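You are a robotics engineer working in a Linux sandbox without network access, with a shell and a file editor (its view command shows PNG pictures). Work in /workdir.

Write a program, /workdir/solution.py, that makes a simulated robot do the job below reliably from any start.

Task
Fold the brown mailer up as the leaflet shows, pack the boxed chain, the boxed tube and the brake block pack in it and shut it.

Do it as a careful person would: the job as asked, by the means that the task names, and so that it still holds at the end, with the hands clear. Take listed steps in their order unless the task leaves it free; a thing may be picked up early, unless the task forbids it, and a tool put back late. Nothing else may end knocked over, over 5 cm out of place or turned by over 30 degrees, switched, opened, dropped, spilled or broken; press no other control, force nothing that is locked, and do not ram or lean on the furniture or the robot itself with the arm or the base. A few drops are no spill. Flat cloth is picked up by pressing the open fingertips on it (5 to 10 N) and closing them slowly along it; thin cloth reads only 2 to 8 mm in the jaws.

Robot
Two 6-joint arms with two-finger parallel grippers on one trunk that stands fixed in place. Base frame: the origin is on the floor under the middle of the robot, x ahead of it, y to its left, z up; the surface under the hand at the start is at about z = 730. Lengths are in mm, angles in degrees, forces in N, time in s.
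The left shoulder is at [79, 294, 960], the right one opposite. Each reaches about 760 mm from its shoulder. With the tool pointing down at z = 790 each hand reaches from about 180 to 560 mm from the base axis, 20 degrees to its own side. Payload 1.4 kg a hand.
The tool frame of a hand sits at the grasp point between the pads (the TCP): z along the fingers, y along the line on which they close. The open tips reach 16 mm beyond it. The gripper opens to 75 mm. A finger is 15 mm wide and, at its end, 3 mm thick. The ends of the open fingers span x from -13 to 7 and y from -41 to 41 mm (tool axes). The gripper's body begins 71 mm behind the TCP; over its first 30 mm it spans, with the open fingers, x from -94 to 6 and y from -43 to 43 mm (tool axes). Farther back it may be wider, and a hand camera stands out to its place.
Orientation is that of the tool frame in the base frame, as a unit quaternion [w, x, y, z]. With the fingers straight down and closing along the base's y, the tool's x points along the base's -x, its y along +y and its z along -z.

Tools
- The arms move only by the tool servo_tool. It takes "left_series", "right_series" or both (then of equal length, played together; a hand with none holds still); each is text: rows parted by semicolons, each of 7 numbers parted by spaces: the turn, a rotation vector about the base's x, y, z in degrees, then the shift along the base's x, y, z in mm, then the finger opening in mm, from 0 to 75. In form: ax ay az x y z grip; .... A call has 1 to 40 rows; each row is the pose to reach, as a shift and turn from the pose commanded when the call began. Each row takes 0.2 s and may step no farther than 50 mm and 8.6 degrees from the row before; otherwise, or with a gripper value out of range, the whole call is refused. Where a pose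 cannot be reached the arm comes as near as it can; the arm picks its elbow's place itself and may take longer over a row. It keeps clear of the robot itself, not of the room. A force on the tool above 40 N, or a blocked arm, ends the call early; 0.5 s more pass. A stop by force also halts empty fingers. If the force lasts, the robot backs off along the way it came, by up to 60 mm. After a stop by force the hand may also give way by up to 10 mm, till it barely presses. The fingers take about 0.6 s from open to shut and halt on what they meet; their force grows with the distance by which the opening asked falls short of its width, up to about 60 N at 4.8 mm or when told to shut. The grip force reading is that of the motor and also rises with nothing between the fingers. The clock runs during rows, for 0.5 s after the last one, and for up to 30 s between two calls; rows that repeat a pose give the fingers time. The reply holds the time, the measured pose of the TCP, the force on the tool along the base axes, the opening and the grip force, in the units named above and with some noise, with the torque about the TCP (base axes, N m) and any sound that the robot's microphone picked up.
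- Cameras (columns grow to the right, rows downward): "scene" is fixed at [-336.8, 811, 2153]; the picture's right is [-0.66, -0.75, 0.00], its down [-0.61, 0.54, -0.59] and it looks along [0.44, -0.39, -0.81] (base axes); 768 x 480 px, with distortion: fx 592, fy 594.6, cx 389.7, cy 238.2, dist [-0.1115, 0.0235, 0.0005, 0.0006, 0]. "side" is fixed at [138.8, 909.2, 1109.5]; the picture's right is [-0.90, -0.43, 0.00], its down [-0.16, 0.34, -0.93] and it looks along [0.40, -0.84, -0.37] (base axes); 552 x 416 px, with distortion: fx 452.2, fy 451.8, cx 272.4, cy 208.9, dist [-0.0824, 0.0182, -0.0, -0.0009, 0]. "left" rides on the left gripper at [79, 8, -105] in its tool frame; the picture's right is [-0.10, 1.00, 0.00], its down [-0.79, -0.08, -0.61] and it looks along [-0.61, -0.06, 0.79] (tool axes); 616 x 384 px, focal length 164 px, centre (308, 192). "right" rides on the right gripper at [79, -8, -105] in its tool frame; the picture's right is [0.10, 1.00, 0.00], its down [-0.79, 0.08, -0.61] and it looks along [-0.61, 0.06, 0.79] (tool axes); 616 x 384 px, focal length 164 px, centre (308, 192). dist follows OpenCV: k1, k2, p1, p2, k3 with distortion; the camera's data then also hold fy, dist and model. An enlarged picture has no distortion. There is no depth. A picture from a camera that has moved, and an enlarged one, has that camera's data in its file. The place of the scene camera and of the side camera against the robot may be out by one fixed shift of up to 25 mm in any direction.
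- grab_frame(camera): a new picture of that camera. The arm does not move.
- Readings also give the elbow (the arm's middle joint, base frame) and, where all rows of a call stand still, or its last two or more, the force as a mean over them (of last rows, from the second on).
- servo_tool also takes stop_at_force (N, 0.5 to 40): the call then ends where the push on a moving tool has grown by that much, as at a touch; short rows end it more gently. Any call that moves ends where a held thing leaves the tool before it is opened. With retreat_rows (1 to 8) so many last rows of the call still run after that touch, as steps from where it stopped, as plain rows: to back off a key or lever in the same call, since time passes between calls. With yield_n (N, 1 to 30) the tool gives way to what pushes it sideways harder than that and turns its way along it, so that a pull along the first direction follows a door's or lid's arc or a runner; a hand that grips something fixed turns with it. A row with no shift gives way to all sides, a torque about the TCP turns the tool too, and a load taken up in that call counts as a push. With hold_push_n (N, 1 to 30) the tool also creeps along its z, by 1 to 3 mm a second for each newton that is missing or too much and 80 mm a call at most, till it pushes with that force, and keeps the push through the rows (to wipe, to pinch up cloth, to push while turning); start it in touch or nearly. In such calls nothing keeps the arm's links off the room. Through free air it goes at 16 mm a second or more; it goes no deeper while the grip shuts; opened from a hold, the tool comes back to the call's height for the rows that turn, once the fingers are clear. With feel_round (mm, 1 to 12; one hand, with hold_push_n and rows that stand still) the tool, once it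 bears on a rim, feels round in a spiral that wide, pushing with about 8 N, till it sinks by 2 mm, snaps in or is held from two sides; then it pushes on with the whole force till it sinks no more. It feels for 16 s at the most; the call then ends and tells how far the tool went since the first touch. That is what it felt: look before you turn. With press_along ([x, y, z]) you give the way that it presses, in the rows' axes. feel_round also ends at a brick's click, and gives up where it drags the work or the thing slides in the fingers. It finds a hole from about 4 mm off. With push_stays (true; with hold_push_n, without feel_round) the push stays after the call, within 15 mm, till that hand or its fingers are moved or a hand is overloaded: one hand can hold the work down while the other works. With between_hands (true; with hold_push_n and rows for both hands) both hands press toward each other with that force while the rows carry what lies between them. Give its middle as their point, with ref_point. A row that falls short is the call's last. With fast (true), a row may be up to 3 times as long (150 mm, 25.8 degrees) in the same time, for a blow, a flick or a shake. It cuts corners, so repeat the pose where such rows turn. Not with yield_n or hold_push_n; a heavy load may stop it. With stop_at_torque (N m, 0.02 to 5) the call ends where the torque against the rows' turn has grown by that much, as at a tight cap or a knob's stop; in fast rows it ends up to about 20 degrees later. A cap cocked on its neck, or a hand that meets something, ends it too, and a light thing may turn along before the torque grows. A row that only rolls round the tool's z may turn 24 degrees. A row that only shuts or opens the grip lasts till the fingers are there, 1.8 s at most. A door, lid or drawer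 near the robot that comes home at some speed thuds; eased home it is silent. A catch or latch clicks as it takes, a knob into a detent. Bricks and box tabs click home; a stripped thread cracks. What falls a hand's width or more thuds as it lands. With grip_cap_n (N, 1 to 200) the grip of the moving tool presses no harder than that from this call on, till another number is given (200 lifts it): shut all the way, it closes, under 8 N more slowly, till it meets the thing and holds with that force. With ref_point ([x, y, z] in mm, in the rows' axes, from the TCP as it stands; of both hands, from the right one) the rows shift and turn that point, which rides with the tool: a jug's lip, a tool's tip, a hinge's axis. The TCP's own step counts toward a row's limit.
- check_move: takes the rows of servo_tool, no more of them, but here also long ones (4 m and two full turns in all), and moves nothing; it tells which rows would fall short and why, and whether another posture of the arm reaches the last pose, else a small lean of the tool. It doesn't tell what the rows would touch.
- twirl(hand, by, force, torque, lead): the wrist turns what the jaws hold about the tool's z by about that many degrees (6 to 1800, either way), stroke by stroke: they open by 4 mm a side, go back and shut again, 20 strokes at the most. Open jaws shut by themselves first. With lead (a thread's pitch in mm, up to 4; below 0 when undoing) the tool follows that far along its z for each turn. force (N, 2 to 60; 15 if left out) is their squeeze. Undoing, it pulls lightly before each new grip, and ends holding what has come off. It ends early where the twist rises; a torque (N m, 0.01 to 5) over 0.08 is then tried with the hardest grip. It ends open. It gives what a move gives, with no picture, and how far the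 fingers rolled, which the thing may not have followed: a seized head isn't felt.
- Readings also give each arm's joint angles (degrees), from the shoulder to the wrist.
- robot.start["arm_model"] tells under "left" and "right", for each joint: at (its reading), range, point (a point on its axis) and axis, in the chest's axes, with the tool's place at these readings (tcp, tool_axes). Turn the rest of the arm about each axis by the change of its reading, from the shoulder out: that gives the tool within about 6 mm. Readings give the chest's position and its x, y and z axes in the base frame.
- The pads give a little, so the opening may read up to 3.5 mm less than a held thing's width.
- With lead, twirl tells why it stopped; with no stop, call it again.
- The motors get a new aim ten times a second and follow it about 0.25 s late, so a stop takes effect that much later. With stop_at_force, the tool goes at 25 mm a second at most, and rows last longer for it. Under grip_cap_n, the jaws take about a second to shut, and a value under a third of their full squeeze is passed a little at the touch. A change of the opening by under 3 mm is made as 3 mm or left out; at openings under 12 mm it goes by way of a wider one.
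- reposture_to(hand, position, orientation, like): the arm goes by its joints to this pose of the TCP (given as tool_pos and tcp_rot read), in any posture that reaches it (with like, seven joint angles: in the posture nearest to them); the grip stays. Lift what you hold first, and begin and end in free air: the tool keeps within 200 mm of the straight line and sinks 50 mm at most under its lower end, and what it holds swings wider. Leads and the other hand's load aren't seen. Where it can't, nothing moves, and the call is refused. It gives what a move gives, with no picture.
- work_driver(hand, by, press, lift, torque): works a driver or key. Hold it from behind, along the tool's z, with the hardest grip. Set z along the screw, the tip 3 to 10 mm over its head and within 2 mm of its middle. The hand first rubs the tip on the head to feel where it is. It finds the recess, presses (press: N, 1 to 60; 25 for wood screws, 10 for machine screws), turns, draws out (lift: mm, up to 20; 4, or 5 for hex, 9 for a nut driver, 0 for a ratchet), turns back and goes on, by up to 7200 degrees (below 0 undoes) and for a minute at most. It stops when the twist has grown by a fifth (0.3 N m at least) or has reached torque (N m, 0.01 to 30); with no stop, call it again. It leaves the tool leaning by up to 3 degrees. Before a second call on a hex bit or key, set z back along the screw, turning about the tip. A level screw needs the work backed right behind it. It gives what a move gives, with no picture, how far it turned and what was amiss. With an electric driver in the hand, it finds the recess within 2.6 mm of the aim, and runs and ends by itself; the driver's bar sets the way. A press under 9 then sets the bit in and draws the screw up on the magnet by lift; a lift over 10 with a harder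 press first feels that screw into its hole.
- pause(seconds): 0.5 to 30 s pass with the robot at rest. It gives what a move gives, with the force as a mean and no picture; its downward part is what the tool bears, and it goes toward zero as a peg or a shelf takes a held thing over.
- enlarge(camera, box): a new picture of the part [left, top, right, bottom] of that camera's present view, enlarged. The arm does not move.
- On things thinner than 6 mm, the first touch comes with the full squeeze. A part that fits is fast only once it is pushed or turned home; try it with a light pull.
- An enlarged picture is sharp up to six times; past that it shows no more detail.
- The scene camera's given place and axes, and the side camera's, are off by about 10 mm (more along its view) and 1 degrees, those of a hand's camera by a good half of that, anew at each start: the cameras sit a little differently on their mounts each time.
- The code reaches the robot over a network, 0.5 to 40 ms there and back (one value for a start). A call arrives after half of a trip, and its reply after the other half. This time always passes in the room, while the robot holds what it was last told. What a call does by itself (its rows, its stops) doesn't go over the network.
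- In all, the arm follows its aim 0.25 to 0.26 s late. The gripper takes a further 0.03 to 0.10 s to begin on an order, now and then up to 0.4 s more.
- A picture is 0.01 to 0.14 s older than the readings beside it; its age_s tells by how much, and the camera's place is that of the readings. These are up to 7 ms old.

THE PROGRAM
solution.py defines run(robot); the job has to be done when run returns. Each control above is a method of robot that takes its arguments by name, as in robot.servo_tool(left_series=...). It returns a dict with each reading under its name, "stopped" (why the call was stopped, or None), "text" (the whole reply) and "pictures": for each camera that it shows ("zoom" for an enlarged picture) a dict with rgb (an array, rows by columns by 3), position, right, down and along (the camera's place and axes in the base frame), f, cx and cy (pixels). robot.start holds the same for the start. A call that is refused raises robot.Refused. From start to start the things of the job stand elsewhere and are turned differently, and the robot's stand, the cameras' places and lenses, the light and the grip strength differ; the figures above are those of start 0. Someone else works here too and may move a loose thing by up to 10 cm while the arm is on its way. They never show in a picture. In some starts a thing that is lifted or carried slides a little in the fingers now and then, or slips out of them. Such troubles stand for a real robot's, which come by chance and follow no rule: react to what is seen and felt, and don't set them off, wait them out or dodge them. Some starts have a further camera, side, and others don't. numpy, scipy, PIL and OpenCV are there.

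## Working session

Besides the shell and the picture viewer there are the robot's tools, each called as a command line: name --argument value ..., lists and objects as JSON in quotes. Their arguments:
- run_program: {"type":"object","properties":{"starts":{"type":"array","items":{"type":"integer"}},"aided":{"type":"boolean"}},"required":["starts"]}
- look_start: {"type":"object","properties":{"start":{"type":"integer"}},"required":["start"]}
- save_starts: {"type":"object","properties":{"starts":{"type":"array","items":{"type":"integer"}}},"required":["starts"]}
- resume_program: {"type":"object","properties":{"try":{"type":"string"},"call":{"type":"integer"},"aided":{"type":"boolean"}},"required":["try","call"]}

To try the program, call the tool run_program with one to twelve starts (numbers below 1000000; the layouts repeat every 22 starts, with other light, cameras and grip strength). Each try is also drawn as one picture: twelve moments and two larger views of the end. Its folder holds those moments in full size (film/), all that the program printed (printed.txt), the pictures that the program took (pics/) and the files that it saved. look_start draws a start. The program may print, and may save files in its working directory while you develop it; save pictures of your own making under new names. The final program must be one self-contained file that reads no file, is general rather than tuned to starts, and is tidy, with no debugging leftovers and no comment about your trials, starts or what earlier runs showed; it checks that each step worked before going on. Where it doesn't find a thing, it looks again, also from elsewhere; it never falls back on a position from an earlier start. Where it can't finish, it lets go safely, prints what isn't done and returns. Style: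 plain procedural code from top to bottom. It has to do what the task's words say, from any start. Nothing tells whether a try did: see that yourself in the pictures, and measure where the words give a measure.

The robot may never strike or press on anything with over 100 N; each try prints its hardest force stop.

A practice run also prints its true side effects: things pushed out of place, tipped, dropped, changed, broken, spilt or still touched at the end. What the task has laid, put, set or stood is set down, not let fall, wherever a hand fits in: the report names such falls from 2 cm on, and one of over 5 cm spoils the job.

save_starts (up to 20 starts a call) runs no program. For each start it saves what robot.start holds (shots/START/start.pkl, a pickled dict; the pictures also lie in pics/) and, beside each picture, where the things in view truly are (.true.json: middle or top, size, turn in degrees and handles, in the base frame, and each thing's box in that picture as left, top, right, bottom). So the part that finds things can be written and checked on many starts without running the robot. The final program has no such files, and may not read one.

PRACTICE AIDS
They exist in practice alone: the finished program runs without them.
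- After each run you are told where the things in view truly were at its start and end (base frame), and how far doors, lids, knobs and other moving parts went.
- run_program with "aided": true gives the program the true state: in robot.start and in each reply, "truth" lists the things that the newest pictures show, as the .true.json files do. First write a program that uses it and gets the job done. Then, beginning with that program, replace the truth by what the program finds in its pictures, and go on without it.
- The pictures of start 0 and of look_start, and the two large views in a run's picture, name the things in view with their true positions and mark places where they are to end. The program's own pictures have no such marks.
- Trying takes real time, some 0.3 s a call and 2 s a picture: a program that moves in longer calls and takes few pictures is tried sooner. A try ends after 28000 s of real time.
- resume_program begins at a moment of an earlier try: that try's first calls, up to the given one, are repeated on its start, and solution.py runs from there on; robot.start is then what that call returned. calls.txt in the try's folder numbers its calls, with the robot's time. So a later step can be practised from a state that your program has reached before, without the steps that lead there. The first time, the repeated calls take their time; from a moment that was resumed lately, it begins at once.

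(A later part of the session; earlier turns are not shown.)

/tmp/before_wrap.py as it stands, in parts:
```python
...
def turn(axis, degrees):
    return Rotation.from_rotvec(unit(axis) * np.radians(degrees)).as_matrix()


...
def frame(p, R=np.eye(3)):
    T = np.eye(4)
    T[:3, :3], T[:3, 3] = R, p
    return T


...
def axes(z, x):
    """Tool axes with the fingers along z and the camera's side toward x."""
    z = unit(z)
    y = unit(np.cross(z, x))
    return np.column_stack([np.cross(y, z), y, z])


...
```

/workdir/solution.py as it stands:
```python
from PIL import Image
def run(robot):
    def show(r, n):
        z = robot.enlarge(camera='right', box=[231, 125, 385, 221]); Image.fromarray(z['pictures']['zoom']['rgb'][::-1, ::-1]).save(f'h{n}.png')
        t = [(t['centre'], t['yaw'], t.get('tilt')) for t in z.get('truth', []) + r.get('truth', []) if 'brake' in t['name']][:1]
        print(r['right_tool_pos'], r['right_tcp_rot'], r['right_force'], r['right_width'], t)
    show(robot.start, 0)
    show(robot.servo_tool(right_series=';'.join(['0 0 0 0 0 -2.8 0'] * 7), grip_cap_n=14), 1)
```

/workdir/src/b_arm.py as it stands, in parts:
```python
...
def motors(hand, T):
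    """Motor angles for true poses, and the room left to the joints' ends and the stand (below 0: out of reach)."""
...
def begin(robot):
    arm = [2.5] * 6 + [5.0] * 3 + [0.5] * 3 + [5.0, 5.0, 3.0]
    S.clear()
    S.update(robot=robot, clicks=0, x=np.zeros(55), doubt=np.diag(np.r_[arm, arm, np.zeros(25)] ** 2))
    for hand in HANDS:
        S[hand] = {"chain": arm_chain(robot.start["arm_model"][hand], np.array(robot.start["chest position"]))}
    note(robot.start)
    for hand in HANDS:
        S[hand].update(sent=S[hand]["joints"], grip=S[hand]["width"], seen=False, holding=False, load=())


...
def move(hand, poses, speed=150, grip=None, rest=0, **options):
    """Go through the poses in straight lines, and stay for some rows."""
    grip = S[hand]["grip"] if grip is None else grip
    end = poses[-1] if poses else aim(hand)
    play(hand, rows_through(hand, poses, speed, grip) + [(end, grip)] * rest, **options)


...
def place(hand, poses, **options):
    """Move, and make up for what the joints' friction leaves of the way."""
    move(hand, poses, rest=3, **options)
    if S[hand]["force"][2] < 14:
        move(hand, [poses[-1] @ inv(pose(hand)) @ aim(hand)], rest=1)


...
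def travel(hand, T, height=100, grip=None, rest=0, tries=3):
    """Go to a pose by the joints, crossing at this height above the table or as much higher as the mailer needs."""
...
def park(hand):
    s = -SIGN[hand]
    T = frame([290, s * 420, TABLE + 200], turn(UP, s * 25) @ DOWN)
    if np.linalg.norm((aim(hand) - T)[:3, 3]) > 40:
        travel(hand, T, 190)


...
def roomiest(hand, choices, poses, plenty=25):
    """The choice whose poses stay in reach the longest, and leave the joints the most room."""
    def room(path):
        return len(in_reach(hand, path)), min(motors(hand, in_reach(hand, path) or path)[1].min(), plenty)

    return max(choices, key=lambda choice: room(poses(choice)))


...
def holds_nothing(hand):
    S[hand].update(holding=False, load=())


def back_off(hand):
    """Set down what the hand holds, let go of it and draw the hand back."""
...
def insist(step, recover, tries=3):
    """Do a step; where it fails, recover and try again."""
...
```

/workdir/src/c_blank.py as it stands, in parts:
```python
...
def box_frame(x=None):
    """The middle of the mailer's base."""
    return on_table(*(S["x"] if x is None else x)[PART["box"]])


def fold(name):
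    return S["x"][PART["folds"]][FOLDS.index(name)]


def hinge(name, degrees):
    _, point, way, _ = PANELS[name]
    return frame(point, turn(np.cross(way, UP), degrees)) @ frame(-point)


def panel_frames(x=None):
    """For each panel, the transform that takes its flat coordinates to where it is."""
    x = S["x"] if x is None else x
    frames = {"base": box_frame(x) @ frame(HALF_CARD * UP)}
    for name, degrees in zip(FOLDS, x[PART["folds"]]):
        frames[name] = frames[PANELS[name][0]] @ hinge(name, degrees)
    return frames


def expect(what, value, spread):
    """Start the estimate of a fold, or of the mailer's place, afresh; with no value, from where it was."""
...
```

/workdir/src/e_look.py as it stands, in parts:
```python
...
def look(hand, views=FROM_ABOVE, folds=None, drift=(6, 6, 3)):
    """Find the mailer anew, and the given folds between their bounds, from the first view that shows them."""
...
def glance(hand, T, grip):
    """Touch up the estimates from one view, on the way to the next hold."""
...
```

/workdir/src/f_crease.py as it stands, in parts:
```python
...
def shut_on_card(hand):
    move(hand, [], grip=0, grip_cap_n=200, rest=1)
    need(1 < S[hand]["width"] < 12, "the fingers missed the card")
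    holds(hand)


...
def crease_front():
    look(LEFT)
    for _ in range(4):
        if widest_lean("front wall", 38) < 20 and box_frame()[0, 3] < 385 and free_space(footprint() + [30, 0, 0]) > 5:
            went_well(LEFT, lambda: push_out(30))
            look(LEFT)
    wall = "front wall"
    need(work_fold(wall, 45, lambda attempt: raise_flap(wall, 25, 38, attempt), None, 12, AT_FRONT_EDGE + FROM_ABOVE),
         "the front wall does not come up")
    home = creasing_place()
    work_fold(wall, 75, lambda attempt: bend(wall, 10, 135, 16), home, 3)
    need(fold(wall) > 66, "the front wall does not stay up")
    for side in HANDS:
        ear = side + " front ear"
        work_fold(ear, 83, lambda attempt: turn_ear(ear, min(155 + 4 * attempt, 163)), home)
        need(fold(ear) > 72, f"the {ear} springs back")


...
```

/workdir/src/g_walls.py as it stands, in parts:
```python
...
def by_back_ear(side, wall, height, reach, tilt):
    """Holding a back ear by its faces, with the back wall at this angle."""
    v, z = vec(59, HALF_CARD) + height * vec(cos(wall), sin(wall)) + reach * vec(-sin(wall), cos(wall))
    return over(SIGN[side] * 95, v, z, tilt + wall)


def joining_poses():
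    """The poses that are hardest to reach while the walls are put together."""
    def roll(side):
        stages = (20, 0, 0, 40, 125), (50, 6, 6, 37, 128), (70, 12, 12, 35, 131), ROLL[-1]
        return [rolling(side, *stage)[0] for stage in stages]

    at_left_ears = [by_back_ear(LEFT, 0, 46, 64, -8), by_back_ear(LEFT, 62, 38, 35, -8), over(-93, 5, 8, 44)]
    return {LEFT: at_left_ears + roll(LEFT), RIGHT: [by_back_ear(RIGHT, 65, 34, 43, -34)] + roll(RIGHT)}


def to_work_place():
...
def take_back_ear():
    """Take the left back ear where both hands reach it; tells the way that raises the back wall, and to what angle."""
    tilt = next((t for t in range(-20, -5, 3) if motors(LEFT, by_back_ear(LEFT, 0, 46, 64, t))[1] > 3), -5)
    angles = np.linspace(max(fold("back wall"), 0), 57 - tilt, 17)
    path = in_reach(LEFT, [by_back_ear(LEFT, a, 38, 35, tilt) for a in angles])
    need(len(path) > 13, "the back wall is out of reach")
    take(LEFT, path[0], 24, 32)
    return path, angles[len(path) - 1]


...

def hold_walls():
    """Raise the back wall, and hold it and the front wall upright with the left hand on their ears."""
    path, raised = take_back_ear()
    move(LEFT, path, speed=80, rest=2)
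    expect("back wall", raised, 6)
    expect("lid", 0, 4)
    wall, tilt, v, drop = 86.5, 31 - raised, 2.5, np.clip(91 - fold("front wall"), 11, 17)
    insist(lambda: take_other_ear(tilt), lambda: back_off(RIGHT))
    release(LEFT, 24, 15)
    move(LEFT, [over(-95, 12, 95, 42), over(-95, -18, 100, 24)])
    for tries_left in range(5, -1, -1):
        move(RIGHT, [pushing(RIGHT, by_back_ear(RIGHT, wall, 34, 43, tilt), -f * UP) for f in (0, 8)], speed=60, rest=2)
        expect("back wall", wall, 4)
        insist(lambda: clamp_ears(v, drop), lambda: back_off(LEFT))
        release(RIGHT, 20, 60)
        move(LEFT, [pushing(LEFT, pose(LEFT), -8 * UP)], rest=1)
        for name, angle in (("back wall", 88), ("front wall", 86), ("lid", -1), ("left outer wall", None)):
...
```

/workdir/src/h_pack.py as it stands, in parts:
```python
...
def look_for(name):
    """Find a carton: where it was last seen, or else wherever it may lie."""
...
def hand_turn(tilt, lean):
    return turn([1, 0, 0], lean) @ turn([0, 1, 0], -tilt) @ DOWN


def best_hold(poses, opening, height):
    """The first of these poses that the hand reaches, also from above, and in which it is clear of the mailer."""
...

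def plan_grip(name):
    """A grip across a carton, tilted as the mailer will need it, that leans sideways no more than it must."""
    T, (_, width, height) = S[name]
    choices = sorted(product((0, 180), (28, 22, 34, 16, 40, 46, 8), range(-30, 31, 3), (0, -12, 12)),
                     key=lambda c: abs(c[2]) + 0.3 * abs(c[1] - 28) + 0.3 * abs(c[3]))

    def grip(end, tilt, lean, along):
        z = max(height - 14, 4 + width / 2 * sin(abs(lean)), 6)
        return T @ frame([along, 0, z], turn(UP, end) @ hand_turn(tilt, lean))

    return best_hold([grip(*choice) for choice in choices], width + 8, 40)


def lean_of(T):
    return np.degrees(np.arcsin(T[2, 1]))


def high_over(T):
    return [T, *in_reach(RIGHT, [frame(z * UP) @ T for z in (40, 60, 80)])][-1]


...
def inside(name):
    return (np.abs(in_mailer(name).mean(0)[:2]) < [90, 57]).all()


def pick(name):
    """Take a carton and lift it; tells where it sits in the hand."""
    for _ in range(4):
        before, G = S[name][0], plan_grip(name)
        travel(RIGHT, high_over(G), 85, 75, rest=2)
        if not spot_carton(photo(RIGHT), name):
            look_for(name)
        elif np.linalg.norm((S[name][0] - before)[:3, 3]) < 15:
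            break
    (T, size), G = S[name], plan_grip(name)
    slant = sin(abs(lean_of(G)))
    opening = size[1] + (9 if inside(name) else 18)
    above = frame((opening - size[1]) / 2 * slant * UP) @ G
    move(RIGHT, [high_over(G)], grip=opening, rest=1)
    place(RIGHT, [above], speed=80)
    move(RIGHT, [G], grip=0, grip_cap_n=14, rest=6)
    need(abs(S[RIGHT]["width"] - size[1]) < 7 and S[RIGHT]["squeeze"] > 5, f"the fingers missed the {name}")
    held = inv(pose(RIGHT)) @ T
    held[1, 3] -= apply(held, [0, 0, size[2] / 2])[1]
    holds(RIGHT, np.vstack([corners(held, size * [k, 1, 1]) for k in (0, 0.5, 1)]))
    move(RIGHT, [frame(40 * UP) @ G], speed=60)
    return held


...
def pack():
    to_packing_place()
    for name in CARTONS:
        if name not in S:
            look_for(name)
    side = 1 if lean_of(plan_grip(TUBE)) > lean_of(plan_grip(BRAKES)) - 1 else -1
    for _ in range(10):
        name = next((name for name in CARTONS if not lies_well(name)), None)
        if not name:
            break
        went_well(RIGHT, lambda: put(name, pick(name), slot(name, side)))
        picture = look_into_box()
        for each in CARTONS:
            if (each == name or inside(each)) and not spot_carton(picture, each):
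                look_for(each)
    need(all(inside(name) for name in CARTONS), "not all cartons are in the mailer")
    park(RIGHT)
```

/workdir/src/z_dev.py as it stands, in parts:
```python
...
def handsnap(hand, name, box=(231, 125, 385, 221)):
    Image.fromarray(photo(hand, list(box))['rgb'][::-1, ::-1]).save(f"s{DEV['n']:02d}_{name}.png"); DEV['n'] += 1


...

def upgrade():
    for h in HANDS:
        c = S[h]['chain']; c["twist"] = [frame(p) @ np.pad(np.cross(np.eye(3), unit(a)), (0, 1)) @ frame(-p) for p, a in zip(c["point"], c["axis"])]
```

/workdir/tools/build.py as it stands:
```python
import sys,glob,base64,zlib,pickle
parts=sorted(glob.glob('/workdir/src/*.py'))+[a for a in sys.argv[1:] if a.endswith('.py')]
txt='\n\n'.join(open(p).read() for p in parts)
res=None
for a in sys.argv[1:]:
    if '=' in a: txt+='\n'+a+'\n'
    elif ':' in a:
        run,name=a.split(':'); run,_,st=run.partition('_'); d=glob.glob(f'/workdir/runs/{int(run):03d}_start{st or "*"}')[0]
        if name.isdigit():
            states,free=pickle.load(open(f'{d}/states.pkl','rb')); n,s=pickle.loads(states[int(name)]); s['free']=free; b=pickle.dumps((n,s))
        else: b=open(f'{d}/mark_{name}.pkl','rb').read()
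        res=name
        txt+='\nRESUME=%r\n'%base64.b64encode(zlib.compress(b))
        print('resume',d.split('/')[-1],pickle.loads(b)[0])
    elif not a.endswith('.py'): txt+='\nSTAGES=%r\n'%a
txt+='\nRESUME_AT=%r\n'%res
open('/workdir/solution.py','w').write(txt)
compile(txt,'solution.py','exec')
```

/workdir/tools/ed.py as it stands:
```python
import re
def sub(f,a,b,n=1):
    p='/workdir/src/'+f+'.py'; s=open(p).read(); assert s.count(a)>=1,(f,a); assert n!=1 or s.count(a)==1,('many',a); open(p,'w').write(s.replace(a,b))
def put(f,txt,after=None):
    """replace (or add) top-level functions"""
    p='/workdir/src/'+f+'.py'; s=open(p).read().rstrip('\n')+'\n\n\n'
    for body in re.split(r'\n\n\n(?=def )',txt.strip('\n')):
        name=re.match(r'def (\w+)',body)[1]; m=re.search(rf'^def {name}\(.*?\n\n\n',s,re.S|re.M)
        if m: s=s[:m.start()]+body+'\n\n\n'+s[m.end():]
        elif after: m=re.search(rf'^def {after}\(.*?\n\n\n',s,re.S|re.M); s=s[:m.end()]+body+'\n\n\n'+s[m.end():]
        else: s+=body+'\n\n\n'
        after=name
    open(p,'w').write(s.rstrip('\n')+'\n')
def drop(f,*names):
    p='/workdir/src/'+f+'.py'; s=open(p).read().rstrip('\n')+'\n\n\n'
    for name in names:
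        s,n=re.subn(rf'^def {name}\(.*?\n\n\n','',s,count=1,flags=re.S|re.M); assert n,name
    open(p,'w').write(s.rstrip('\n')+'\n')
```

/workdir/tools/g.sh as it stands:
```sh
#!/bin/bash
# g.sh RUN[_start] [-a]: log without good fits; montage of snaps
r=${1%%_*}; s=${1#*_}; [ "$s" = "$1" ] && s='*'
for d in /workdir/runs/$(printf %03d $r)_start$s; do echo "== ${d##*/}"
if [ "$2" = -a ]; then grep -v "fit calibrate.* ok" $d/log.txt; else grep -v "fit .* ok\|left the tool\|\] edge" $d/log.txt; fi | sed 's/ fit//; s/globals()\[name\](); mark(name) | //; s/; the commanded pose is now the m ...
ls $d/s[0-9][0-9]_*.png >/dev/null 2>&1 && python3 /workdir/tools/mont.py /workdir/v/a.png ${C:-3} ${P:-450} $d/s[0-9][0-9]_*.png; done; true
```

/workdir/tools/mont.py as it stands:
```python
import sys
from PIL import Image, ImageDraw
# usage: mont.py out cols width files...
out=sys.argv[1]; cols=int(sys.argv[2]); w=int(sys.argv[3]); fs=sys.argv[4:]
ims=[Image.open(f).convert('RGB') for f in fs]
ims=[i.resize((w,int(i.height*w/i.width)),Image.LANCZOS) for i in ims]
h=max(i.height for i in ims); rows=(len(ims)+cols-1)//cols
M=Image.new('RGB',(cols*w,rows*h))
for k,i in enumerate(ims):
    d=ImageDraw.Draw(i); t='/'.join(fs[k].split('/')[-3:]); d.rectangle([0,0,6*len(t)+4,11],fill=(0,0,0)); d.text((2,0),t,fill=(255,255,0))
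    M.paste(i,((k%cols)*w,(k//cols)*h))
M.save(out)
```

View /tmp/m.png

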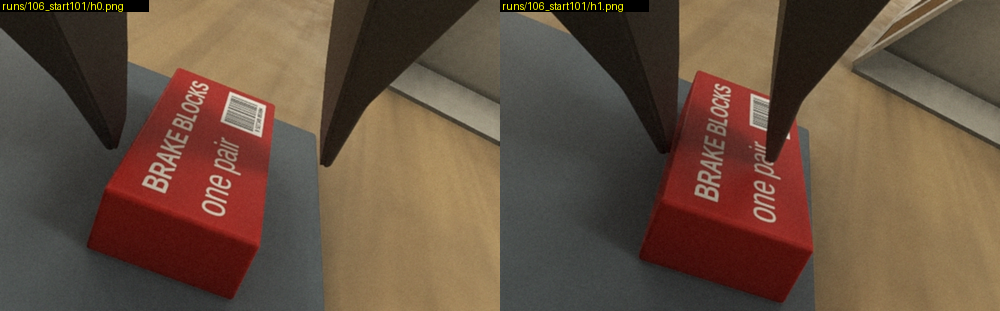

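```bash
cd /workdir && cat > /tmp/e.py <<'EOF'
exec(open('/workdir/tools/ed.py').read())
# --- far cartons
put('h_pack','''
def lean_for(name):
    """How far the hand must lean sideways to take a carton; 90 where that is out of reach."""
    try:
        return np.degrees(np.arcsin(plan_grip(name)[2, 1]))
    except RuntimeError:
        return 90
''','plan_grip')
drop('h_pack','lean_of')
put('h_pack','''
def too_far(name):
    """Whether the hand would lean so far that its outer finger passes over a carton."""
    _, width, height = S[name][1]
    return not inside(name) and width * sin(abs(lean_for(name))) > height - (3 if name == CHAIN else 7)


def draw_near(name):
    """Hook the shut fingers behind a carton, and pull it toward the arm."""
    T, (_, width, _) = S[name]
    away = T[:3, 1] * np.sign(T[:3, 1] @ (T[:3, 3] - S[RIGHT]["chain"]["knots"][0]))
    behind = frame(T[:3, 3] + (width / 2 + 24) * away + 6 * UP, axes(UP, away))
    hook = best_hold([behind @ frame(0, hand_turn(*way)) for way in product(range(15, 60, 4), (0, -15, 15))], 0, 40)
    travel(RIGHT, high_over(hook), 85, 0)
    place(RIGHT, [hook], speed=80)
    move(RIGHT, [frame(-80 * away) @ hook, frame(-74 * away + 40 * UP) @ hook], speed=40)
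    S[name] = frame(-66 * away) @ T, S[name][1]
    look_for(name)
''','inside')
sub('h_pack','''    for _ in range(4):
        before, G = S[name][0], plan_grip(name)''','''    for _ in range(4):
        if too_far(name):
            draw_near(name)
        before, G = S[name][0], plan_grip(name)''')
sub('h_pack','''    slant = sin(abs(lean_of(G)))
    opening = size[1] + (9 if inside(name) else 18)
    above = frame((opening - size[1]) / 2 * slant * UP) @ G
    move(RIGHT, [high_over(G)], grip=opening, rest=1)
    place(RIGHT, [above], speed=80)
    move(RIGHT, [G], grip=0, grip_cap_n=14, rest=6)
''','''    move(RIGHT, [high_over(G)], grip=size[1] + (9 if inside(name) else 18), rest=1)
    place(RIGHT, [G], speed=80)
    sink = 20 * abs(G[2, 1])  # a leaning hand rests on its lower finger, so that the other one gets down far enough
    move(RIGHT, [frame(-sink * UP) @ G], grip=0, grip_cap_n=14, rest=6)
''')
sub('h_pack','lean_of(plan_grip(TUBE)) > lean_of(plan_grip(BRAKES)) - 1','lean_for(TUBE) > lean_for(BRAKES) - 1')
EOF
python3 /tmp/e.py; awk 'length>120' src/[a-j]_*.py; grep -n lean_of src/*.py
cat > exp/f2.py <<'EOF'
def tr(t):
    S['robot'].enlarge(camera=R, box=WIDE); b = DEV['truth'][BRAKES]; log(t, b['centre'], b['yaw'], b.get('tilt'), 'board', DEV['truth']['bicycle spares board']['centre'], 'lean', round(lean_for(BRAKES)), 'F', S[R]['force'])
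def far_test():
    global too_far
    keep = too_far; too_far = lambda n: False
    for shift in (8, 8, 6, 0):
        tr('before')
        held = pick(BRAKES); tr('lifted'); handsnap(R, 'held')
        P = frame([shift, 0, -38]) @ aim(R)
        P = next(Q for a in range(0, 20, 2) if motors(R, Q := frame(P[:3, 3], turn([0, 1, 0], -a) @ P[:3, :3]))[1] > 1)
        move(R, [P], speed=40, rest=2); holds_nothing(R); move(R, [], grip=46, rest=2); move(R, [frame(50 * UP) @ P], speed=50)
        look_for(BRAKES)
    too_far = keep
    tr('before draw'); draw_near(BRAKES); tr('drawn')
EOF
python3 tools/build.py far_test,pack exp/f2.py 105_101:352
```

```text
resume 105_start101 352
```

resume_program --try "105_start101" --call 352 --aided true

```text
start 101: the program ran to its end; ended at 716 s after 1 calls; force stops 1, the hardest at 44 N; side effects: none; picture: runs/107_start101/film.png
truly, at the start (base frame, mm): brown mailer middle [467.0, 256.0, 731.0], turned -61.0 degrees; boxed chain middle [573.0, -205.0, 749.0], turned 99.0 degrees; brown mailer inside top [470.0, 258.0, 733.0], turned -61.0 degrees; boxed tube middle [492.0, -217.0, 755.0], turned 96.0 degrees; brake block pack middle [648.0, -195.0, 748.0], turned 98.0 degrees; brown mailer front wall middle [389.0, 212.0, 731.0], turned to 0.0 degrees (shut 90.0, open 0.0); brown mailer right front ear middle [449.0, 107.0, 731.0], turned to -0.0 degrees (shut 90.0, open 0.0); brown mailer right outer wall middle [529.0, 143.0, 731.0], turned to -0.0 degrees (shut 90.0, open 0.0); brown mailer left front ear middle [331.0, 319.0, 731.0], turned to -0.0 degrees (shut 90.0, open 0.0); brown mailer right wall top middle [546.0, 113.0, 731.0], turned to 0.0 degrees (shut 90.0, open 0.0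); brown mailer right inner wall middle [562.0, 84.0, 731.0], turned to 0.0 degrees (shut 90.0, open 0.0); brown mailer left outer wall middle [404.0, 369.0, 731.0], turned to -0.0 degrees (shut 90.0, open 0.0); brown mailer back wall middle [545.0, 299.0, 731.0], turned to -0.0 degrees (shut 90.0, open 0.0); brown mailer right back ear middle [603.0, 193.0, 731.0], turned to 0.0 degrees (shut 90.0, open 0.0); brown mailer left wall top middle [388.0, 398.0, 731.0], turned to 0.0 degrees (shut 90.0, open 0.0); brown mailer left inner wall middle [371.0, 427.0, 731.0], turned to 0.0 degrees (shut 90.0, open 0.0)
truly, at the end (base frame, mm): brown mailer middle [382.0, 126.0, 731.0], turned -62.0 degrees; boxed chain middle [384.0, 130.0, 743.0], turned 29.0 degrees; brown mailer inside top [385.0, 128.0, 733.0], turned -62.0 degrees; boxed tube middle [409.0, 78.0, 749.0], turned 29.0 degrees; brake block pack middle [648.0, -195.0, 748.0], turned 98.0 degrees; brown mailer lid middle [435.0, 154.0, 850.0], turned to -0.5 degrees (shut 90.0, open 0.0); brown mailer tuck flap middle [437.0, 155.0, 934.0], turned to 0.0 degrees (shut 90.0, open 0.0); brown mailer front wall middle [329.0, 98.0, 762.0], turned to 89.2 degrees (shut 90.0, open 0.0); brown mailer right wall top middle [427.0, 42.0, 793.0], turned to 80.9 degrees (shut 90.0, open 0.0); brown mailer left wall top middle [337.0, 210.0, 793.0], turned to 84.3 degrees (shut 90.0, open 0.0); brown mailer back wall middle [434.0, 154.0, 762.0], turned to 89.3 degrees (shut 90.0, open 0.0); brown mailer right lid wing middle [487.0, 58.0, 851.0], turned to 1.2 degrees (shut 90.0, open 0.0); brown mailer right inner wall middle [425.0, 45.0, 764.0], turned to 98.4 degrees (shut 90.0, open 0.0); brown mailer right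 front ear middle [397.0, 26.0, 761.0], turned to 89.5 degrees (shut 90.0, open 0.0); brown mailer left lid wing middle [383.0, 251.0, 851.0], turned to 1.3 degrees (shut 90.0, open 0.0); brown mailer left inner wall middle [338.0, 206.0, 763.0], turned to 95.0 degrees (shut 90.0, open 0.0)
truly, parts that move: brown mailer front wall turns from 90 (shut) to 0 (open) degrees: 0 at the start, 0 to 132 on the way, 89.2 at the end; brown mailer right front ear turns from 90 (shut) to 0 (open) degrees: -0 at the start, -0.3 to 149.9 on the way, 89.5 at the end; brown mailer right outer wall turns from 90 (shut) to 0 (open) degrees: -0 at the start, -0 to 90.4 on the way, 89.6 at the end; brown mailer left front ear turns from 90 (shut) to 0 (open) degrees: -0 at the start, -0.1 to 149.9 on the way, 89.5 at the end; brown mailer right wall top turns from 90 (shut) to 0 (open) degrees: 0 at the start, 0 to 98.7 on the way, 80.9 at the end; brown mailer right inner wall turns from 90 (shut) to 0 (open) degrees: 0 at the start, 0 to 109 on the way, 98.4 at the end; brown mailer left outer wall turns from 90 (shut) to 0 (open) degrees: -0 at the start, -0 to 90.4 on the way, 89.6 at the end; brown mailer back wall turns from 90 (shut) to 0 (open) degrees: -0 at the start, -0.1 to 89.3 on the way, 89.3 at the end
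```

```bash
cd /workdir && W=170 tools/g.sh 107_101 -a
```

```text
== 107_start101
[353 716s] FAIL tr('before') | S['robot'].enlarge(camera=R, box=WIDE); b = DEV['truth'][BRAKES]; log(t, b['centre'], b['yaw'], b.get('tilt'), 'board', DEV['truth']['bicyc
[353 716s] real time 956
```

```bash
cd /workdir && sed -i "s/b = DEV\['truth'\]\[BRAKES\]; log(t, b\['centre'\], b\['yaw'\], b.get('tilt'), 'board', DEV\['truth'\]\['bicycle spares board'\]\['centre'\]/b = DEV['truth'].get(BRAKES, {}); log(t, b.get('centre'), b.get('yaw'), b.get('tilt')/" exp/f2.py && cat > /tmp/e.py <<'EOF'
exec(open('/workdir/tools/ed.py').read())
sub('g_walls','by_back_ear(RIGHT, 65, 34, 43, -34)','by_back_ear(RIGHT, 62, 34, 43, -33)')
put('g_walls','''
def take_other_ear(least_tilt):
    """Take the right back ear, with the hand tilted against it no more than it must be."""
    def easiest():
        S["ear tilt"] = roomiest(RIGHT, np.linspace(least_tilt, -24, 8),
                                 lambda tilt: [by_back_ear(RIGHT, fold("back wall"), 34, 43, tilt)], 4)
        return by_back_ear(RIGHT, fold("back wall"), 34, 43, S["ear tilt"])

    glance(RIGHT, easiest() @ frame([0, 0, -70]), 30)
    place(RIGHT, [easiest()])
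    shut_on_card(RIGHT)
''')
put('g_walls','''
def take_other_ear(least_tilt):
    """Take the right back ear, with the hand tilted against it no more than it must be; tells that tilt."""
    def hold(tilt):
        return by_back_ear(RIGHT, fold("back wall"), 34, 43, tilt)

    def easiest():
        return roomiest(RIGHT, np.linspace(least_tilt, -24, 8), lambda tilt: [hold(tilt)], 4)

    glance(RIGHT, hold(easiest()) @ frame([0, 0, -70]), 30)
    place(RIGHT, [hold(easiest())])
    shut_on_card(RIGHT)
    return easiest()
''')
sub('g_walls','''    wall, tilt, v, drop = 86.5, 31 - raised, 2.5, np.clip(91 - fold("front wall"), 11, 17)
    insist(lambda: take_other_ear(tilt), lambda: back_off(RIGHT))
''','''    wall, v, drop = 86.5, 2.5, np.clip(91 - fold("front wall"), 11, 17)
    tilt = insist(lambda: take_other_ear(31 - raised), lambda: back_off(RIGHT))
''')
sub('g_walls','''        insist(lambda: take_other_ear(tilt), lambda: back_off(RIGHT))
''','''        tilt = insist(lambda: take_other_ear(31 - raised), lambda: back_off(RIGHT))
''')
# --- tipped blank
sub('c_blank','''    frames = {"base": box_frame(x) @ frame(HALF_CARD * UP)}
    for name, degrees in zip(FOLDS, x[PART["folds"]]):
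''','''    folds = dict(zip(FOLDS, x[PART["folds"]]))
    frames = {"base": box_frame(x) @ frame(HALF_CARD * UP) @ hinge("back wall", -folds["back wall"] * S["tipped"])}
    for name, degrees in folds.items():
''')
sub('b_arm','S.update(robot=robot, clicks=0, x=','S.update(robot=robot, clicks=0, tipped=False, x=')
sub('g_walls','''np.linspace(max(fold("back wall"), 0), 57 - tilt, 17)''','''np.linspace(0 if S["tipped"] else max(fold("back wall"), 0), 57 - tilt, 17)''')
sub('g_walls','''    expect("back wall", raised, 6)
''','''    S["tipped"] = False
    expect("back wall", raised, 6)
''')
put('g_walls','''
def find_back_wall(tipped, angle):
    """Look for the blank on its base, or tipped onto its back wall by the lid's weight."""
    S["tipped"] = tipped
    expect("back wall", min(angle, 28) if tipped else angle, 8)
    folds = {} if tipped else {"back wall": (0, 70)}
    look(LEFT, FROM_FRONT if angle > 27 else FROM_ABOVE, folds | {"left back ear": (40, 130)})


def start_over():
    for hand in HANDS:
        back_off(hand)
    park(RIGHT)
    angle = fold("back wall") * (1 if S["tipped"] else KEPT)
    expect("front wall", min(fold("front wall"), 79), 4)
    try:
        find_back_wall(S["tipped"], angle)
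    except RuntimeError:
        find_back_wall(not S["tipped"], angle)
    to_work_place()
''','hold_walls')
sub('z_dev','''def upgrade():
''','''def upgrade():
    S.setdefault('tipped', False)
''')
EOF
python3 /tmp/e.py; awk 'length>120' src/[a-j]_*.py; python3 tools/build.py far_test,pack exp/f2.py 105_101:352
```

```text
resume 105_start101 352
```

resume_program --try "105_start101" --call 352 --aided true

```text
start 101: the program ran to its end; ended at 731 s after 12 calls; force stops 0; side effects: none; picture: runs/108_start101/film.png
truly, at the start (base frame, mm): brown mailer middle [467.0, 256.0, 731.0], turned -61.0 degrees; boxed chain middle [573.0, -205.0, 749.0], turned 99.0 degrees; brown mailer inside top [470.0, 258.0, 733.0], turned -61.0 degrees; boxed tube middle [492.0, -217.0, 755.0], turned 96.0 degrees; brake block pack middle [648.0, -195.0, 748.0], turned 98.0 degrees; brown mailer front wall middle [389.0, 212.0, 731.0], turned to 0.0 degrees (shut 90.0, open 0.0); brown mailer right front ear middle [449.0, 107.0, 731.0], turned to -0.0 degrees (shut 90.0, open 0.0); brown mailer right outer wall middle [529.0, 143.0, 731.0], turned to -0.0 degrees (shut 90.0, open 0.0); brown mailer left front ear middle [331.0, 319.0, 731.0], turned to -0.0 degrees (shut 90.0, open 0.0); brown mailer right wall top middle [546.0, 113.0, 731.0], turned to 0.0 degrees (shut 90.0, open 0.0); brown mailer right inner wall middle [562.0, 84.0, 731.0], turned to 0.0 degrees (shut 90.0, open 0.0); brown mailer left outer wall middle [404.0, 369.0, 731.0], turned to -0.0 degrees (shut 90.0, open 0.0); brown mailer back wall middle [545.0, 299.0, 731.0], turned to -0.0 degrees (shut 90.0, open 0.0); brown mailer right back ear middle [603.0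, 193.0, 731.0], turned to 0.0 degrees (shut 90.0, open 0.0); brown mailer left wall top middle [388.0, 398.0, 731.0], turned to 0.0 degrees (shut 90.0, open 0.0); brown mailer left inner wall middle [371.0, 427.0, 731.0], turned to 0.0 degrees (shut 90.0, open 0.0)
truly, at the end (base frame, mm): brown mailer middle [382.0, 126.0, 731.0], turned -62.0 degrees; boxed chain middle [384.0, 130.0, 743.0], turned 29.0 degrees; brown mailer inside top [385.0, 128.0, 733.0], turned -62.0 degrees; boxed tube middle [409.0, 78.0, 749.0], turned 29.0 degrees; brake block pack middle [655.0, -195.0, 748.0], turned 99.0 degrees; bicycle spares board middle [571.0, -206.0, 734.0], turned 98.0 degrees; brown mailer left lid wing middle [383.0, 251.0, 851.0], turned to 1.3 degrees (shut 90.0, open 0.0); brown mailer left wall top middle [337.0, 210.0, 793.0], turned to 84.3 degrees (shut 90.0, open 0.0); brown mailer left outer wall middle [335.0, 213.0, 762.0], turned to 89.6 degrees (shut 90.0, open 0.0); brown mailer tuck flap middle [437.0, 155.0, 934.0], turned to 0.0 degrees (shut 90.0, open 0.0); brown mailer lid middle [435.0, 154.0, 850.0], turned to -0.5 degrees (shut 90.0, open 0.0); brown mailer right lid wing middle [487.0, 58.0, 851.0], turned to 1.2 degrees (shut 90.0, open 0.0); brown mailer right back ear middle [456.0, 57.0, 761.0], turned to 89.5 degrees (shut 90.0, open 0.0); brown mailer right outer wall middle [428.0, 39.0, 762.0], turned to 89.6 degrees (shut 90.0, open 0.0); brown mailer right wall top middle [427.0, 42.0, 793.0], turned to 80.9 degrees (shut 90.0, open 0.0); brown mailer right inner wall middle [425.0, 45.0, 764.0], turned to 98.4 degrees (shut 90.0, open 0.0)
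truly, parts that move: brown mailer front wall turns from 90 (shut) to 0 (open) degrees: 0 at the start, 0 to 89.2 on the way, 89.2 at the end; brown mailer right front ear turns from 90 (shut) to 0 (open) degrees: -0 at the start, -0 to 89.5 on the way, 89.5 at the end; brown mailer right outer wall turns from 90 (shut) to 0 (open) degrees: -0 at the start, -0 to 89.6 on the way, 89.6 at the end; brown mailer left front ear turns from 90 (shut) to 0 (open) degrees: -0 at the start, -0 to -0 on the way, -0 at the end; brown mailer right wall top turns from 90 (shut) to 0 (open) degrees: 0 at the start, 0 to 80.9 on the way, 80.9 at the end; brown mailer right inner wall turns from 90 (shut) to 0 (open) degrees: 0 at the start, 0 to 98.4 on the way, 98.4 at the end; brown mailer left outer wall turns from 90 (shut) to 0 (open) degrees: -0 at the start, -0 to 89.6 on the way, 89.6 at the end; brown mailer back wall turns from 90 (shut) to 0 (open) degrees: -0 at the start, -0 to 89.3 on the way, 89.3 at the end
```

```bash
cd /workdir && W=170 tools/g.sh 108_101 -a
```

```text
== 108_start101
[353 716s] before [648.0, -195.0, 748.0] 98.0 0 lean -18 F [2.  3.2 1.7]
[355 720s] spot pack at644,-200,739 err-4,-5,0,1
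[361 727s] lifted [647.0, -195.0, 785.0] 98.0 1 lean -18 F [ 3.   0.3 -3.3]
[364 731s] FAIL move(R, [P], speed=40, rest=2); holds_nothing(R); move(R, [], grip=46, rest=2); move(R, [frame(50 * UP) @ P], speed=50) | play(hand, rows_through(hand, po
[364 731s] real time 15
```

```bash
cd /workdir && cat > exp/f2.py <<'EOF'
def tr(t):
    S['robot'].enlarge(camera=R, box=WIDE); b = DEV['truth'].get(BRAKES, {}); log(t, b.get('centre'), b.get('yaw'), b.get('tilt'), 'lean', round(lean_for(BRAKES)), 'F', S[R]['force'], S[R]['width'])
def far_test():
    global too_far, plan_grip
    keep, pg = too_far, plan_grip; too_far = lambda n: False
    for dx, dz in ((0, 4), (3, -4)):
        plan_grip = lambda n: frame([dx, 0, dz]) @ pg(n) @ frame(0, turn([1, 0, 0], 3 * np.sign(pg(n)[2, 1])))
        held = pick(BRAKES); tr(f'lifted {dx} {dz}')
        A = aim(R); P = frame([0, 0, -42]) @ A
        move(R, [P], speed=40, rest=2); holds_nothing(R); move(R, [], grip=50, rest=2); move(R, [A], speed=50)
        look_for(BRAKES); tr('down')
    too_far, plan_grip = keep, pg
    draw_near(BRAKES); tr('drawn')
EOF
python3 tools/build.py far_test,pack exp/f2.py 105_101:352
```

```text
resume 105_start101 352
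```

resume_program --try "105_start101" --call 352 --aided true

```text
start 101: the program ran to its end; ended at 726 s after 6 calls; force stops 0; side effects: pk blocks is still touched; picture: runs/109_start101/film.png
truly, at the start (base frame, mm): brown mailer middle [467.0, 256.0, 731.0], turned -61.0 degrees; boxed chain middle [573.0, -205.0, 749.0], turned 99.0 degrees; brown mailer inside top [470.0, 258.0, 733.0], turned -61.0 degrees; boxed tube middle [492.0, -217.0, 755.0], turned 96.0 degrees; brake block pack middle [648.0, -195.0, 748.0], turned 98.0 degrees; brown mailer front wall middle [389.0, 212.0, 731.0], turned to 0.0 degrees (shut 90.0, open 0.0); brown mailer right front ear middle [449.0, 107.0, 731.0], turned to -0.0 degrees (shut 90.0, open 0.0); brown mailer right outer wall middle [529.0, 143.0, 731.0], turned to -0.0 degrees (shut 90.0, open 0.0); brown mailer left front ear middle [331.0, 319.0, 731.0], turned to -0.0 degrees (shut 90.0, open 0.0); brown mailer right wall top middle [546.0, 113.0, 731.0], turned to 0.0 degrees (shut 90.0, open 0.0); brown mailer right inner wall middle [562.0, 84.0, 731.0], turned to 0.0 degrees (shut 90.0, open 0.0); brown mailer left outer wall middle [404.0, 369.0, 731.0], turned to -0.0 degrees (shut 90.0, open 0.0); brown mailer back wall middle [545.0, 299.0, 731.0], turned to -0.0 degrees (shut 90.0, open 0.0); brown mailer right back ear middle [603.0, 193.0, 731.0], turned to 0.0 degrees (shut 90.0, open 0.0); brown mailer left wall top middle [388.0, 398.0, 731.0], turned to 0.0 degrees (shut 90.0, open 0.0); brown mailer left inner wall middle [371.0, 427.0, 731.0], turned to 0.0 degrees (shut 90.0, open 0.0)
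truly, at the end (base frame, mm): brown mailer middle [382.0, 126.0, 731.0], turned -62.0 degrees; boxed chain middle [384.0, 130.0, 743.0], turned 29.0 degrees; brown mailer inside top [385.0, 128.0, 733.0], turned -62.0 degrees; boxed tube middle [409.0, 78.0, 749.0], turned 29.0 degrees; brake block pack middle [647.0, -194.0, 752.0], turned 100.0 degrees; bicycle spares board middle [571.0, -206.0, 734.0], turned 98.0 degrees; brown mailer left lid wing middle [383.0, 251.0, 851.0], turned to 1.3 degrees (shut 90.0, open 0.0); brown mailer left wall top middle [337.0, 210.0, 793.0], turned to 84.3 degrees (shut 90.0, open 0.0); brown mailer left outer wall middle [335.0, 213.0, 762.0], turned to 89.6 degrees (shut 90.0, open 0.0); brown mailer tuck flap middle [437.0, 155.0, 934.0], turned to 0.0 degrees (shut 90.0, open 0.0); brown mailer lid middle [435.0, 154.0, 850.0], turned to -0.5 degrees (shut 90.0, open 0.0); brown mailer right lid wing middle [487.0, 58.0, 851.0], turned to 1.2 degrees (shut 90.0, open 0.0); brown mailer right back ear middle [456.0, 57.0, 761.0], turned to 89.5 degrees (shut 90.0, open 0.0); brown mailer right outer wall middle [428.0, 39.0, 762.0], turned to 89.6 degrees (shut 90.0, open 0.0); brown mailer right wall top middle [427.0, 42.0, 793.0], turned to 80.9 degrees (shut 90.0, open 0.0); brown mailer right inner wall middle [425.0, 45.0, 764.0], turned to 98.4 degrees (shut 90.0, open 0.0)
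truly, parts that move: brown mailer front wall turns from 90 (shut) to 0 (open) degrees: 0 at the start, 0 to 89.2 on the way, 89.2 at the end; brown mailer right front ear turns from 90 (shut) to 0 (open) degrees: -0 at the start, -0 to 89.5 on the way, 89.5 at the end; brown mailer right outer wall turns from 90 (shut) to 0 (open) degrees: -0 at the start, -0 to 89.6 on the way, 89.6 at the end; brown mailer left front ear turns from 90 (shut) to 0 (open) degrees: -0 at the start, -0 to -0 on the way, -0 at the end; brown mailer right wall top turns from 90 (shut) to 0 (open) degrees: 0 at the start, 0 to 80.9 on the way, 80.9 at the end; brown mailer right inner wall turns from 90 (shut) to 0 (open) degrees: 0 at the start, 0 to 98.4 on the way, 98.4 at the end; brown mailer left outer wall turns from 90 (shut) to 0 (open) degrees: -0 at the start, -0 to 89.6 on the way, 89.6 at the end; brown mailer back wall turns from 90 (shut) to 0 (open) degrees: -0 at the start, -0 to 89.3 on the way, 89.3 at the end
```

```bash
cd /workdir && W=170 tools/g.sh 109_101 -a; grep "draw_near\|pick" runs/109_start101/trace.txt | cut -c1-110
```

```text
== 109_start101
[354 720s] spot pack at644,-201,739 err-4,-6,0,0
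[358 726s] FAIL held = pick(BRAKES); tr(f'lifted {dx} {dz}') | move(RIGHT, [frame(40 * UP) @ G], speed=60) | play(hand, rows_through(hand, poses, speed, grip) + [(end, gr
[358 726s] real time 9
[353 720s] pick>travel r @415,72,21 z-21,21 F1,4,1 w74.5 g0 M382,126,-62 BW=89 FW=89 LIW=95 LOW=90 LWT=84 RBE=
[355 722s] far_test>pick r @419,80,24 z-21,22 F-5,-12,1 w53.4 g0
[356 723s] pick>place r @418,78,23 z-21,22 F-6,-12,2 w53.4 g0
[357 724s] pick>place r @418,79,22 z-21,22 F-7,-13,1 w53.4 g0
[358 726s] far_test>pick r @418,78,16 z-21,22 F-6,-13,1 w38.2 g8
[358 726s] FAIL globals()[name](); mark(name) | held = pick(BRAKES); tr(f'lifted {dx} {dz}') | move(RIGHT, [fr
```

```bash
cd /workdir && python3 - <<'EOF'
s=open('exp/f2.py').read()
s=s.replace(" @ frame(0, turn([1, 0, 0], 3 * np.sign(pg(n)[2, 1])))"," @ frame(0, turn([1, 0, 0], -3 * np.sign(pg(n)[2, 1])))")
open('exp/f2.py','w').write(s)
EOF
python3 tools/build.py far_test,pack exp/f2.py 105_101:352
```

```text
resume 105_start101 352
```

resume_program --try "105_start101" --call 352 --aided true

```text
start 101: the program ran to its end; ended at 801 s after 53 calls; force stops 0; side effects: none; picture: runs/110_start101/film.png
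truly, at the start (base frame, mm): brown mailer middle [467.0, 256.0, 731.0], turned -61.0 degrees; boxed chain middle [573.0, -205.0, 749.0], turned 99.0 degrees; brown mailer inside top [470.0, 258.0, 733.0], turned -61.0 degrees; boxed tube middle [492.0, -217.0, 755.0], turned 96.0 degrees; brake block pack middle [648.0, -195.0, 748.0], turned 98.0 degrees; brown mailer front wall middle [389.0, 212.0, 731.0], turned to 0.0 degrees (shut 90.0, open 0.0); brown mailer right front ear middle [449.0, 107.0, 731.0], turned to -0.0 degrees (shut 90.0, open 0.0); brown mailer right outer wall middle [529.0, 143.0, 731.0], turned to -0.0 degrees (shut 90.0, open 0.0); brown mailer left front ear middle [331.0, 319.0, 731.0], turned to -0.0 degrees (shut 90.0, open 0.0); brown mailer right wall top middle [546.0, 113.0, 731.0], turned to 0.0 degrees (shut 90.0, open 0.0); brown mailer right inner wall middle [562.0, 84.0, 731.0], turned to 0.0 degrees (shut 90.0, open 0.0); brown mailer left outer wall middle [404.0, 369.0, 731.0], turned to -0.0 degrees (shut 90.0, open 0.0); brown mailer back wall middle [545.0, 299.0, 731.0], turned to -0.0 degrees (shut 90.0, open 0.0); brown mailer right back ear middle [603.0, 193.0, 731.0], turned to 0.0 degrees (shut 90.0, open 0.0); brown mailer left wall top middle [388.0, 398.0, 731.0], turned to 0.0 degrees (shut 90.0, open 0.0); brown mailer left inner wall middle [371.0, 427.0, 731.0], turned to 0.0 degrees (shut 90.0, open 0.0)
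truly, at the end (base frame, mm): brown mailer middle [381.0, 127.0, 731.0], turned -62.0 degrees; boxed chain middle [384.0, 129.0, 743.0], turned 29.0 degrees; brown mailer inside top [385.0, 128.0, 733.0], turned -62.0 degrees; boxed tube middle [409.0, 78.0, 749.0], turned 29.0 degrees; brake block pack middle [359.0, 178.0, 742.0], turned -153.0 degrees; brown mailer left lid wing middle [383.0, 252.0, 851.0], turned to 1.3 degrees (shut 90.0, open 0.0); brown mailer left wall top middle [337.0, 211.0, 793.0], turned to 84.4 degrees (shut 90.0, open 0.0); brown mailer left outer wall middle [335.0, 214.0, 762.0], turned to 89.6 degrees (shut 90.0, open 0.0); brown mailer left inner wall middle [338.0, 207.0, 763.0], turned to 94.9 degrees (shut 90.0, open 0.0); brown mailer tuck flap middle [436.0, 156.0, 934.0], turned to 0.0 degrees (shut 90.0, open 0.0); brown mailer lid middle [435.0, 155.0, 850.0], turned to -0.4 degrees (shut 90.0, open 0.0); brown mailer back wall middle [434.0, 154.0, 762.0], turned to 89.3 degrees (shut 90.0, open 0.0); brown mailer front wall middle [329.0, 99.0, 762.0], turned to 89.2 degrees (shut 90.0, open 0.0); bicycle spares board middle [571.0, -206.0, 734.0], turned 98.0 degrees; brown mailer right lid wing middle [486.0, 58.0, 851.0], turned to 1.2 degrees (shut 90.0, open 0.0); brown mailer right wall top middle [426.0, 42.0, 793.0], turned to 80.9 degrees (shut 90.0, open 0.0)
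truly, parts that move: brown mailer front wall turns from 90 (shut) to 0 (open) degrees: 0 at the start, 0 to 89.2 on the way, 89.2 at the end; brown mailer right front ear turns from 90 (shut) to 0 (open) degrees: -0 at the start, -0 to 89.5 on the way, 89.5 at the end; brown mailer right outer wall turns from 90 (shut) to 0 (open) degrees: -0 at the start, -0 to 89.6 on the way, 89.6 at the end; brown mailer left front ear turns from 90 (shut) to 0 (open) degrees: -0 at the start, -0 to -0 on the way, -0 at the end; brown mailer right wall top turns from 90 (shut) to 0 (open) degrees: 0 at the start, 0 to 80.9 on the way, 80.9 at the end; brown mailer right inner wall turns from 90 (shut) to 0 (open) degrees: 0 at the start, 0 to 98.4 on the way, 98.4 at the end; brown mailer left outer wall turns from 90 (shut) to 0 (open) degrees: -0 at the start, -0 to 89.6 on the way, 89.6 at the end; brown mailer back wall turns from 90 (shut) to 0 (open) degrees: -0 at the start, -0 to 89.3 on the way, 89.3 at the end
```

```bash
cd /workdir && W=170 tools/g.sh 110_101 -a; grep "draw_near" runs/110_start101/trace.txt | cut -c1-110
```

```text
== 110_start101
[354 720s] spot pack at645,-199,739 err-3,-4,0,1
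[360 728s] lifted 0 4 [646.0, -195.0, 785.0] 98.0 1 lean -21 F [-0.8  0.  -4.5] 38.2
[365 737s] spot pack at643,-198,739 err-5,-4,0,1
[366 737s] down [648.0, -194.0, 748.0] 98.0 0 lean -21 F [1.2 0.2 0. ] 74.9
[368 740s] spot pack at646,-202,739 err-2,-8,0,0
[374 748s] lifted 3 -4 [649.0, -195.0, 779.0] 100.0 0 lean -21 F [ 7.3  1.  -3.7] 38.6
[379 756s] spot pack at646,-199,739 err-4,-4,0,1
[380 756s] down [650.0, -195.0, 748.0] 101.0 0 lean 21 F [12.6  1.1  0.6] 74.5
[386 767s] spot pack at571,-213,739 err-3,-5,0,1
[387 767s] drawn [574.0, -208.0, 748.0] 101.0 0 lean 0 F [-0.8  0.5 -2.1] 74.9
[387 767s] MARK far_test real 50 M382,126,-62 LIW=95 LOW=90 LWT=84 RFE=90 RIW=98 ROW=90 RWT=81
[389 771s] spot pack at566,-208,739 err-8,0,0,1
[397 785s] arrive r ok 50/63:0.28 err-4,2,0 FW=89 BW=89 LFE=90 LBE=90 LOW=91 LWT=81 LIW=98 RFE=90 RBE=90 ROW=90 RWT=81 RIW=98 RLW=4
[404 796s] look r ok 79/96:0.33 err-3,2,0
[404 796s] spot chain in-1,5 err-2,2,0,-0 true0,4
[404 796s] spot tube in56,4 err-1,3,0,0 true56,2
[404 796s] spot pack in-55,6 err-1,2,0,-1 true-55,5
[405 801s] MARK pack real 87 M381,127,-62 BW=89 FW=89 LIW=95 LOW=90 LWT=84 RWT=81
[405 801s] real time 87
[381 758s] draw_near>travel r @427,116,93 z10,36 F-3,-11,1 w53.4 g0
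[382 760s] draw_near>place r @428,118,14 z10,36 F0,3,1 w20.7 g0
[383 761s] draw_near>place r @429,120,14 z10,37 F-3,-8,1 w7.0 g0
[384 765s] far_test>draw_near r @407,49,51 z10,37 F2,9,-3 w0.0 g0
```

```bash
cd /workdir && cat > /tmp/e.py <<'EOF'
exec(open('/workdir/tools/ed.py').read())
sub('h_pack','(width / 2 + 24) * away','(width / 2 + 30) * away')
sub('h_pack','''    travel(RIGHT, high_over(hook), 85, 0)
''','''    travel(RIGHT, high_over(hook), 85)
    move(RIGHT, [], grip=0, grip_cap_n=200, rest=1)
''')
sub('h_pack','frame(-66 * away)','frame(-70 * away)')
EOF
python3 /tmp/e.py; cat > exp/inj3.py <<'EOF'
INJ = dict(a=3)
def inj_shut(hand, inner=shut_on_card):
    if hand == RIGHT and INJ['a']:
        INJ['a'] -= 1; raise RuntimeError('injected')
    return inner(hand)
shut_on_card = inj_shut
EOF
python3 tools/build.py stand_walls,join_walls exp/inj3.py 105_110:to_work_place; cp -r src old/src_111
```

```text
resume 105_start110 233
```

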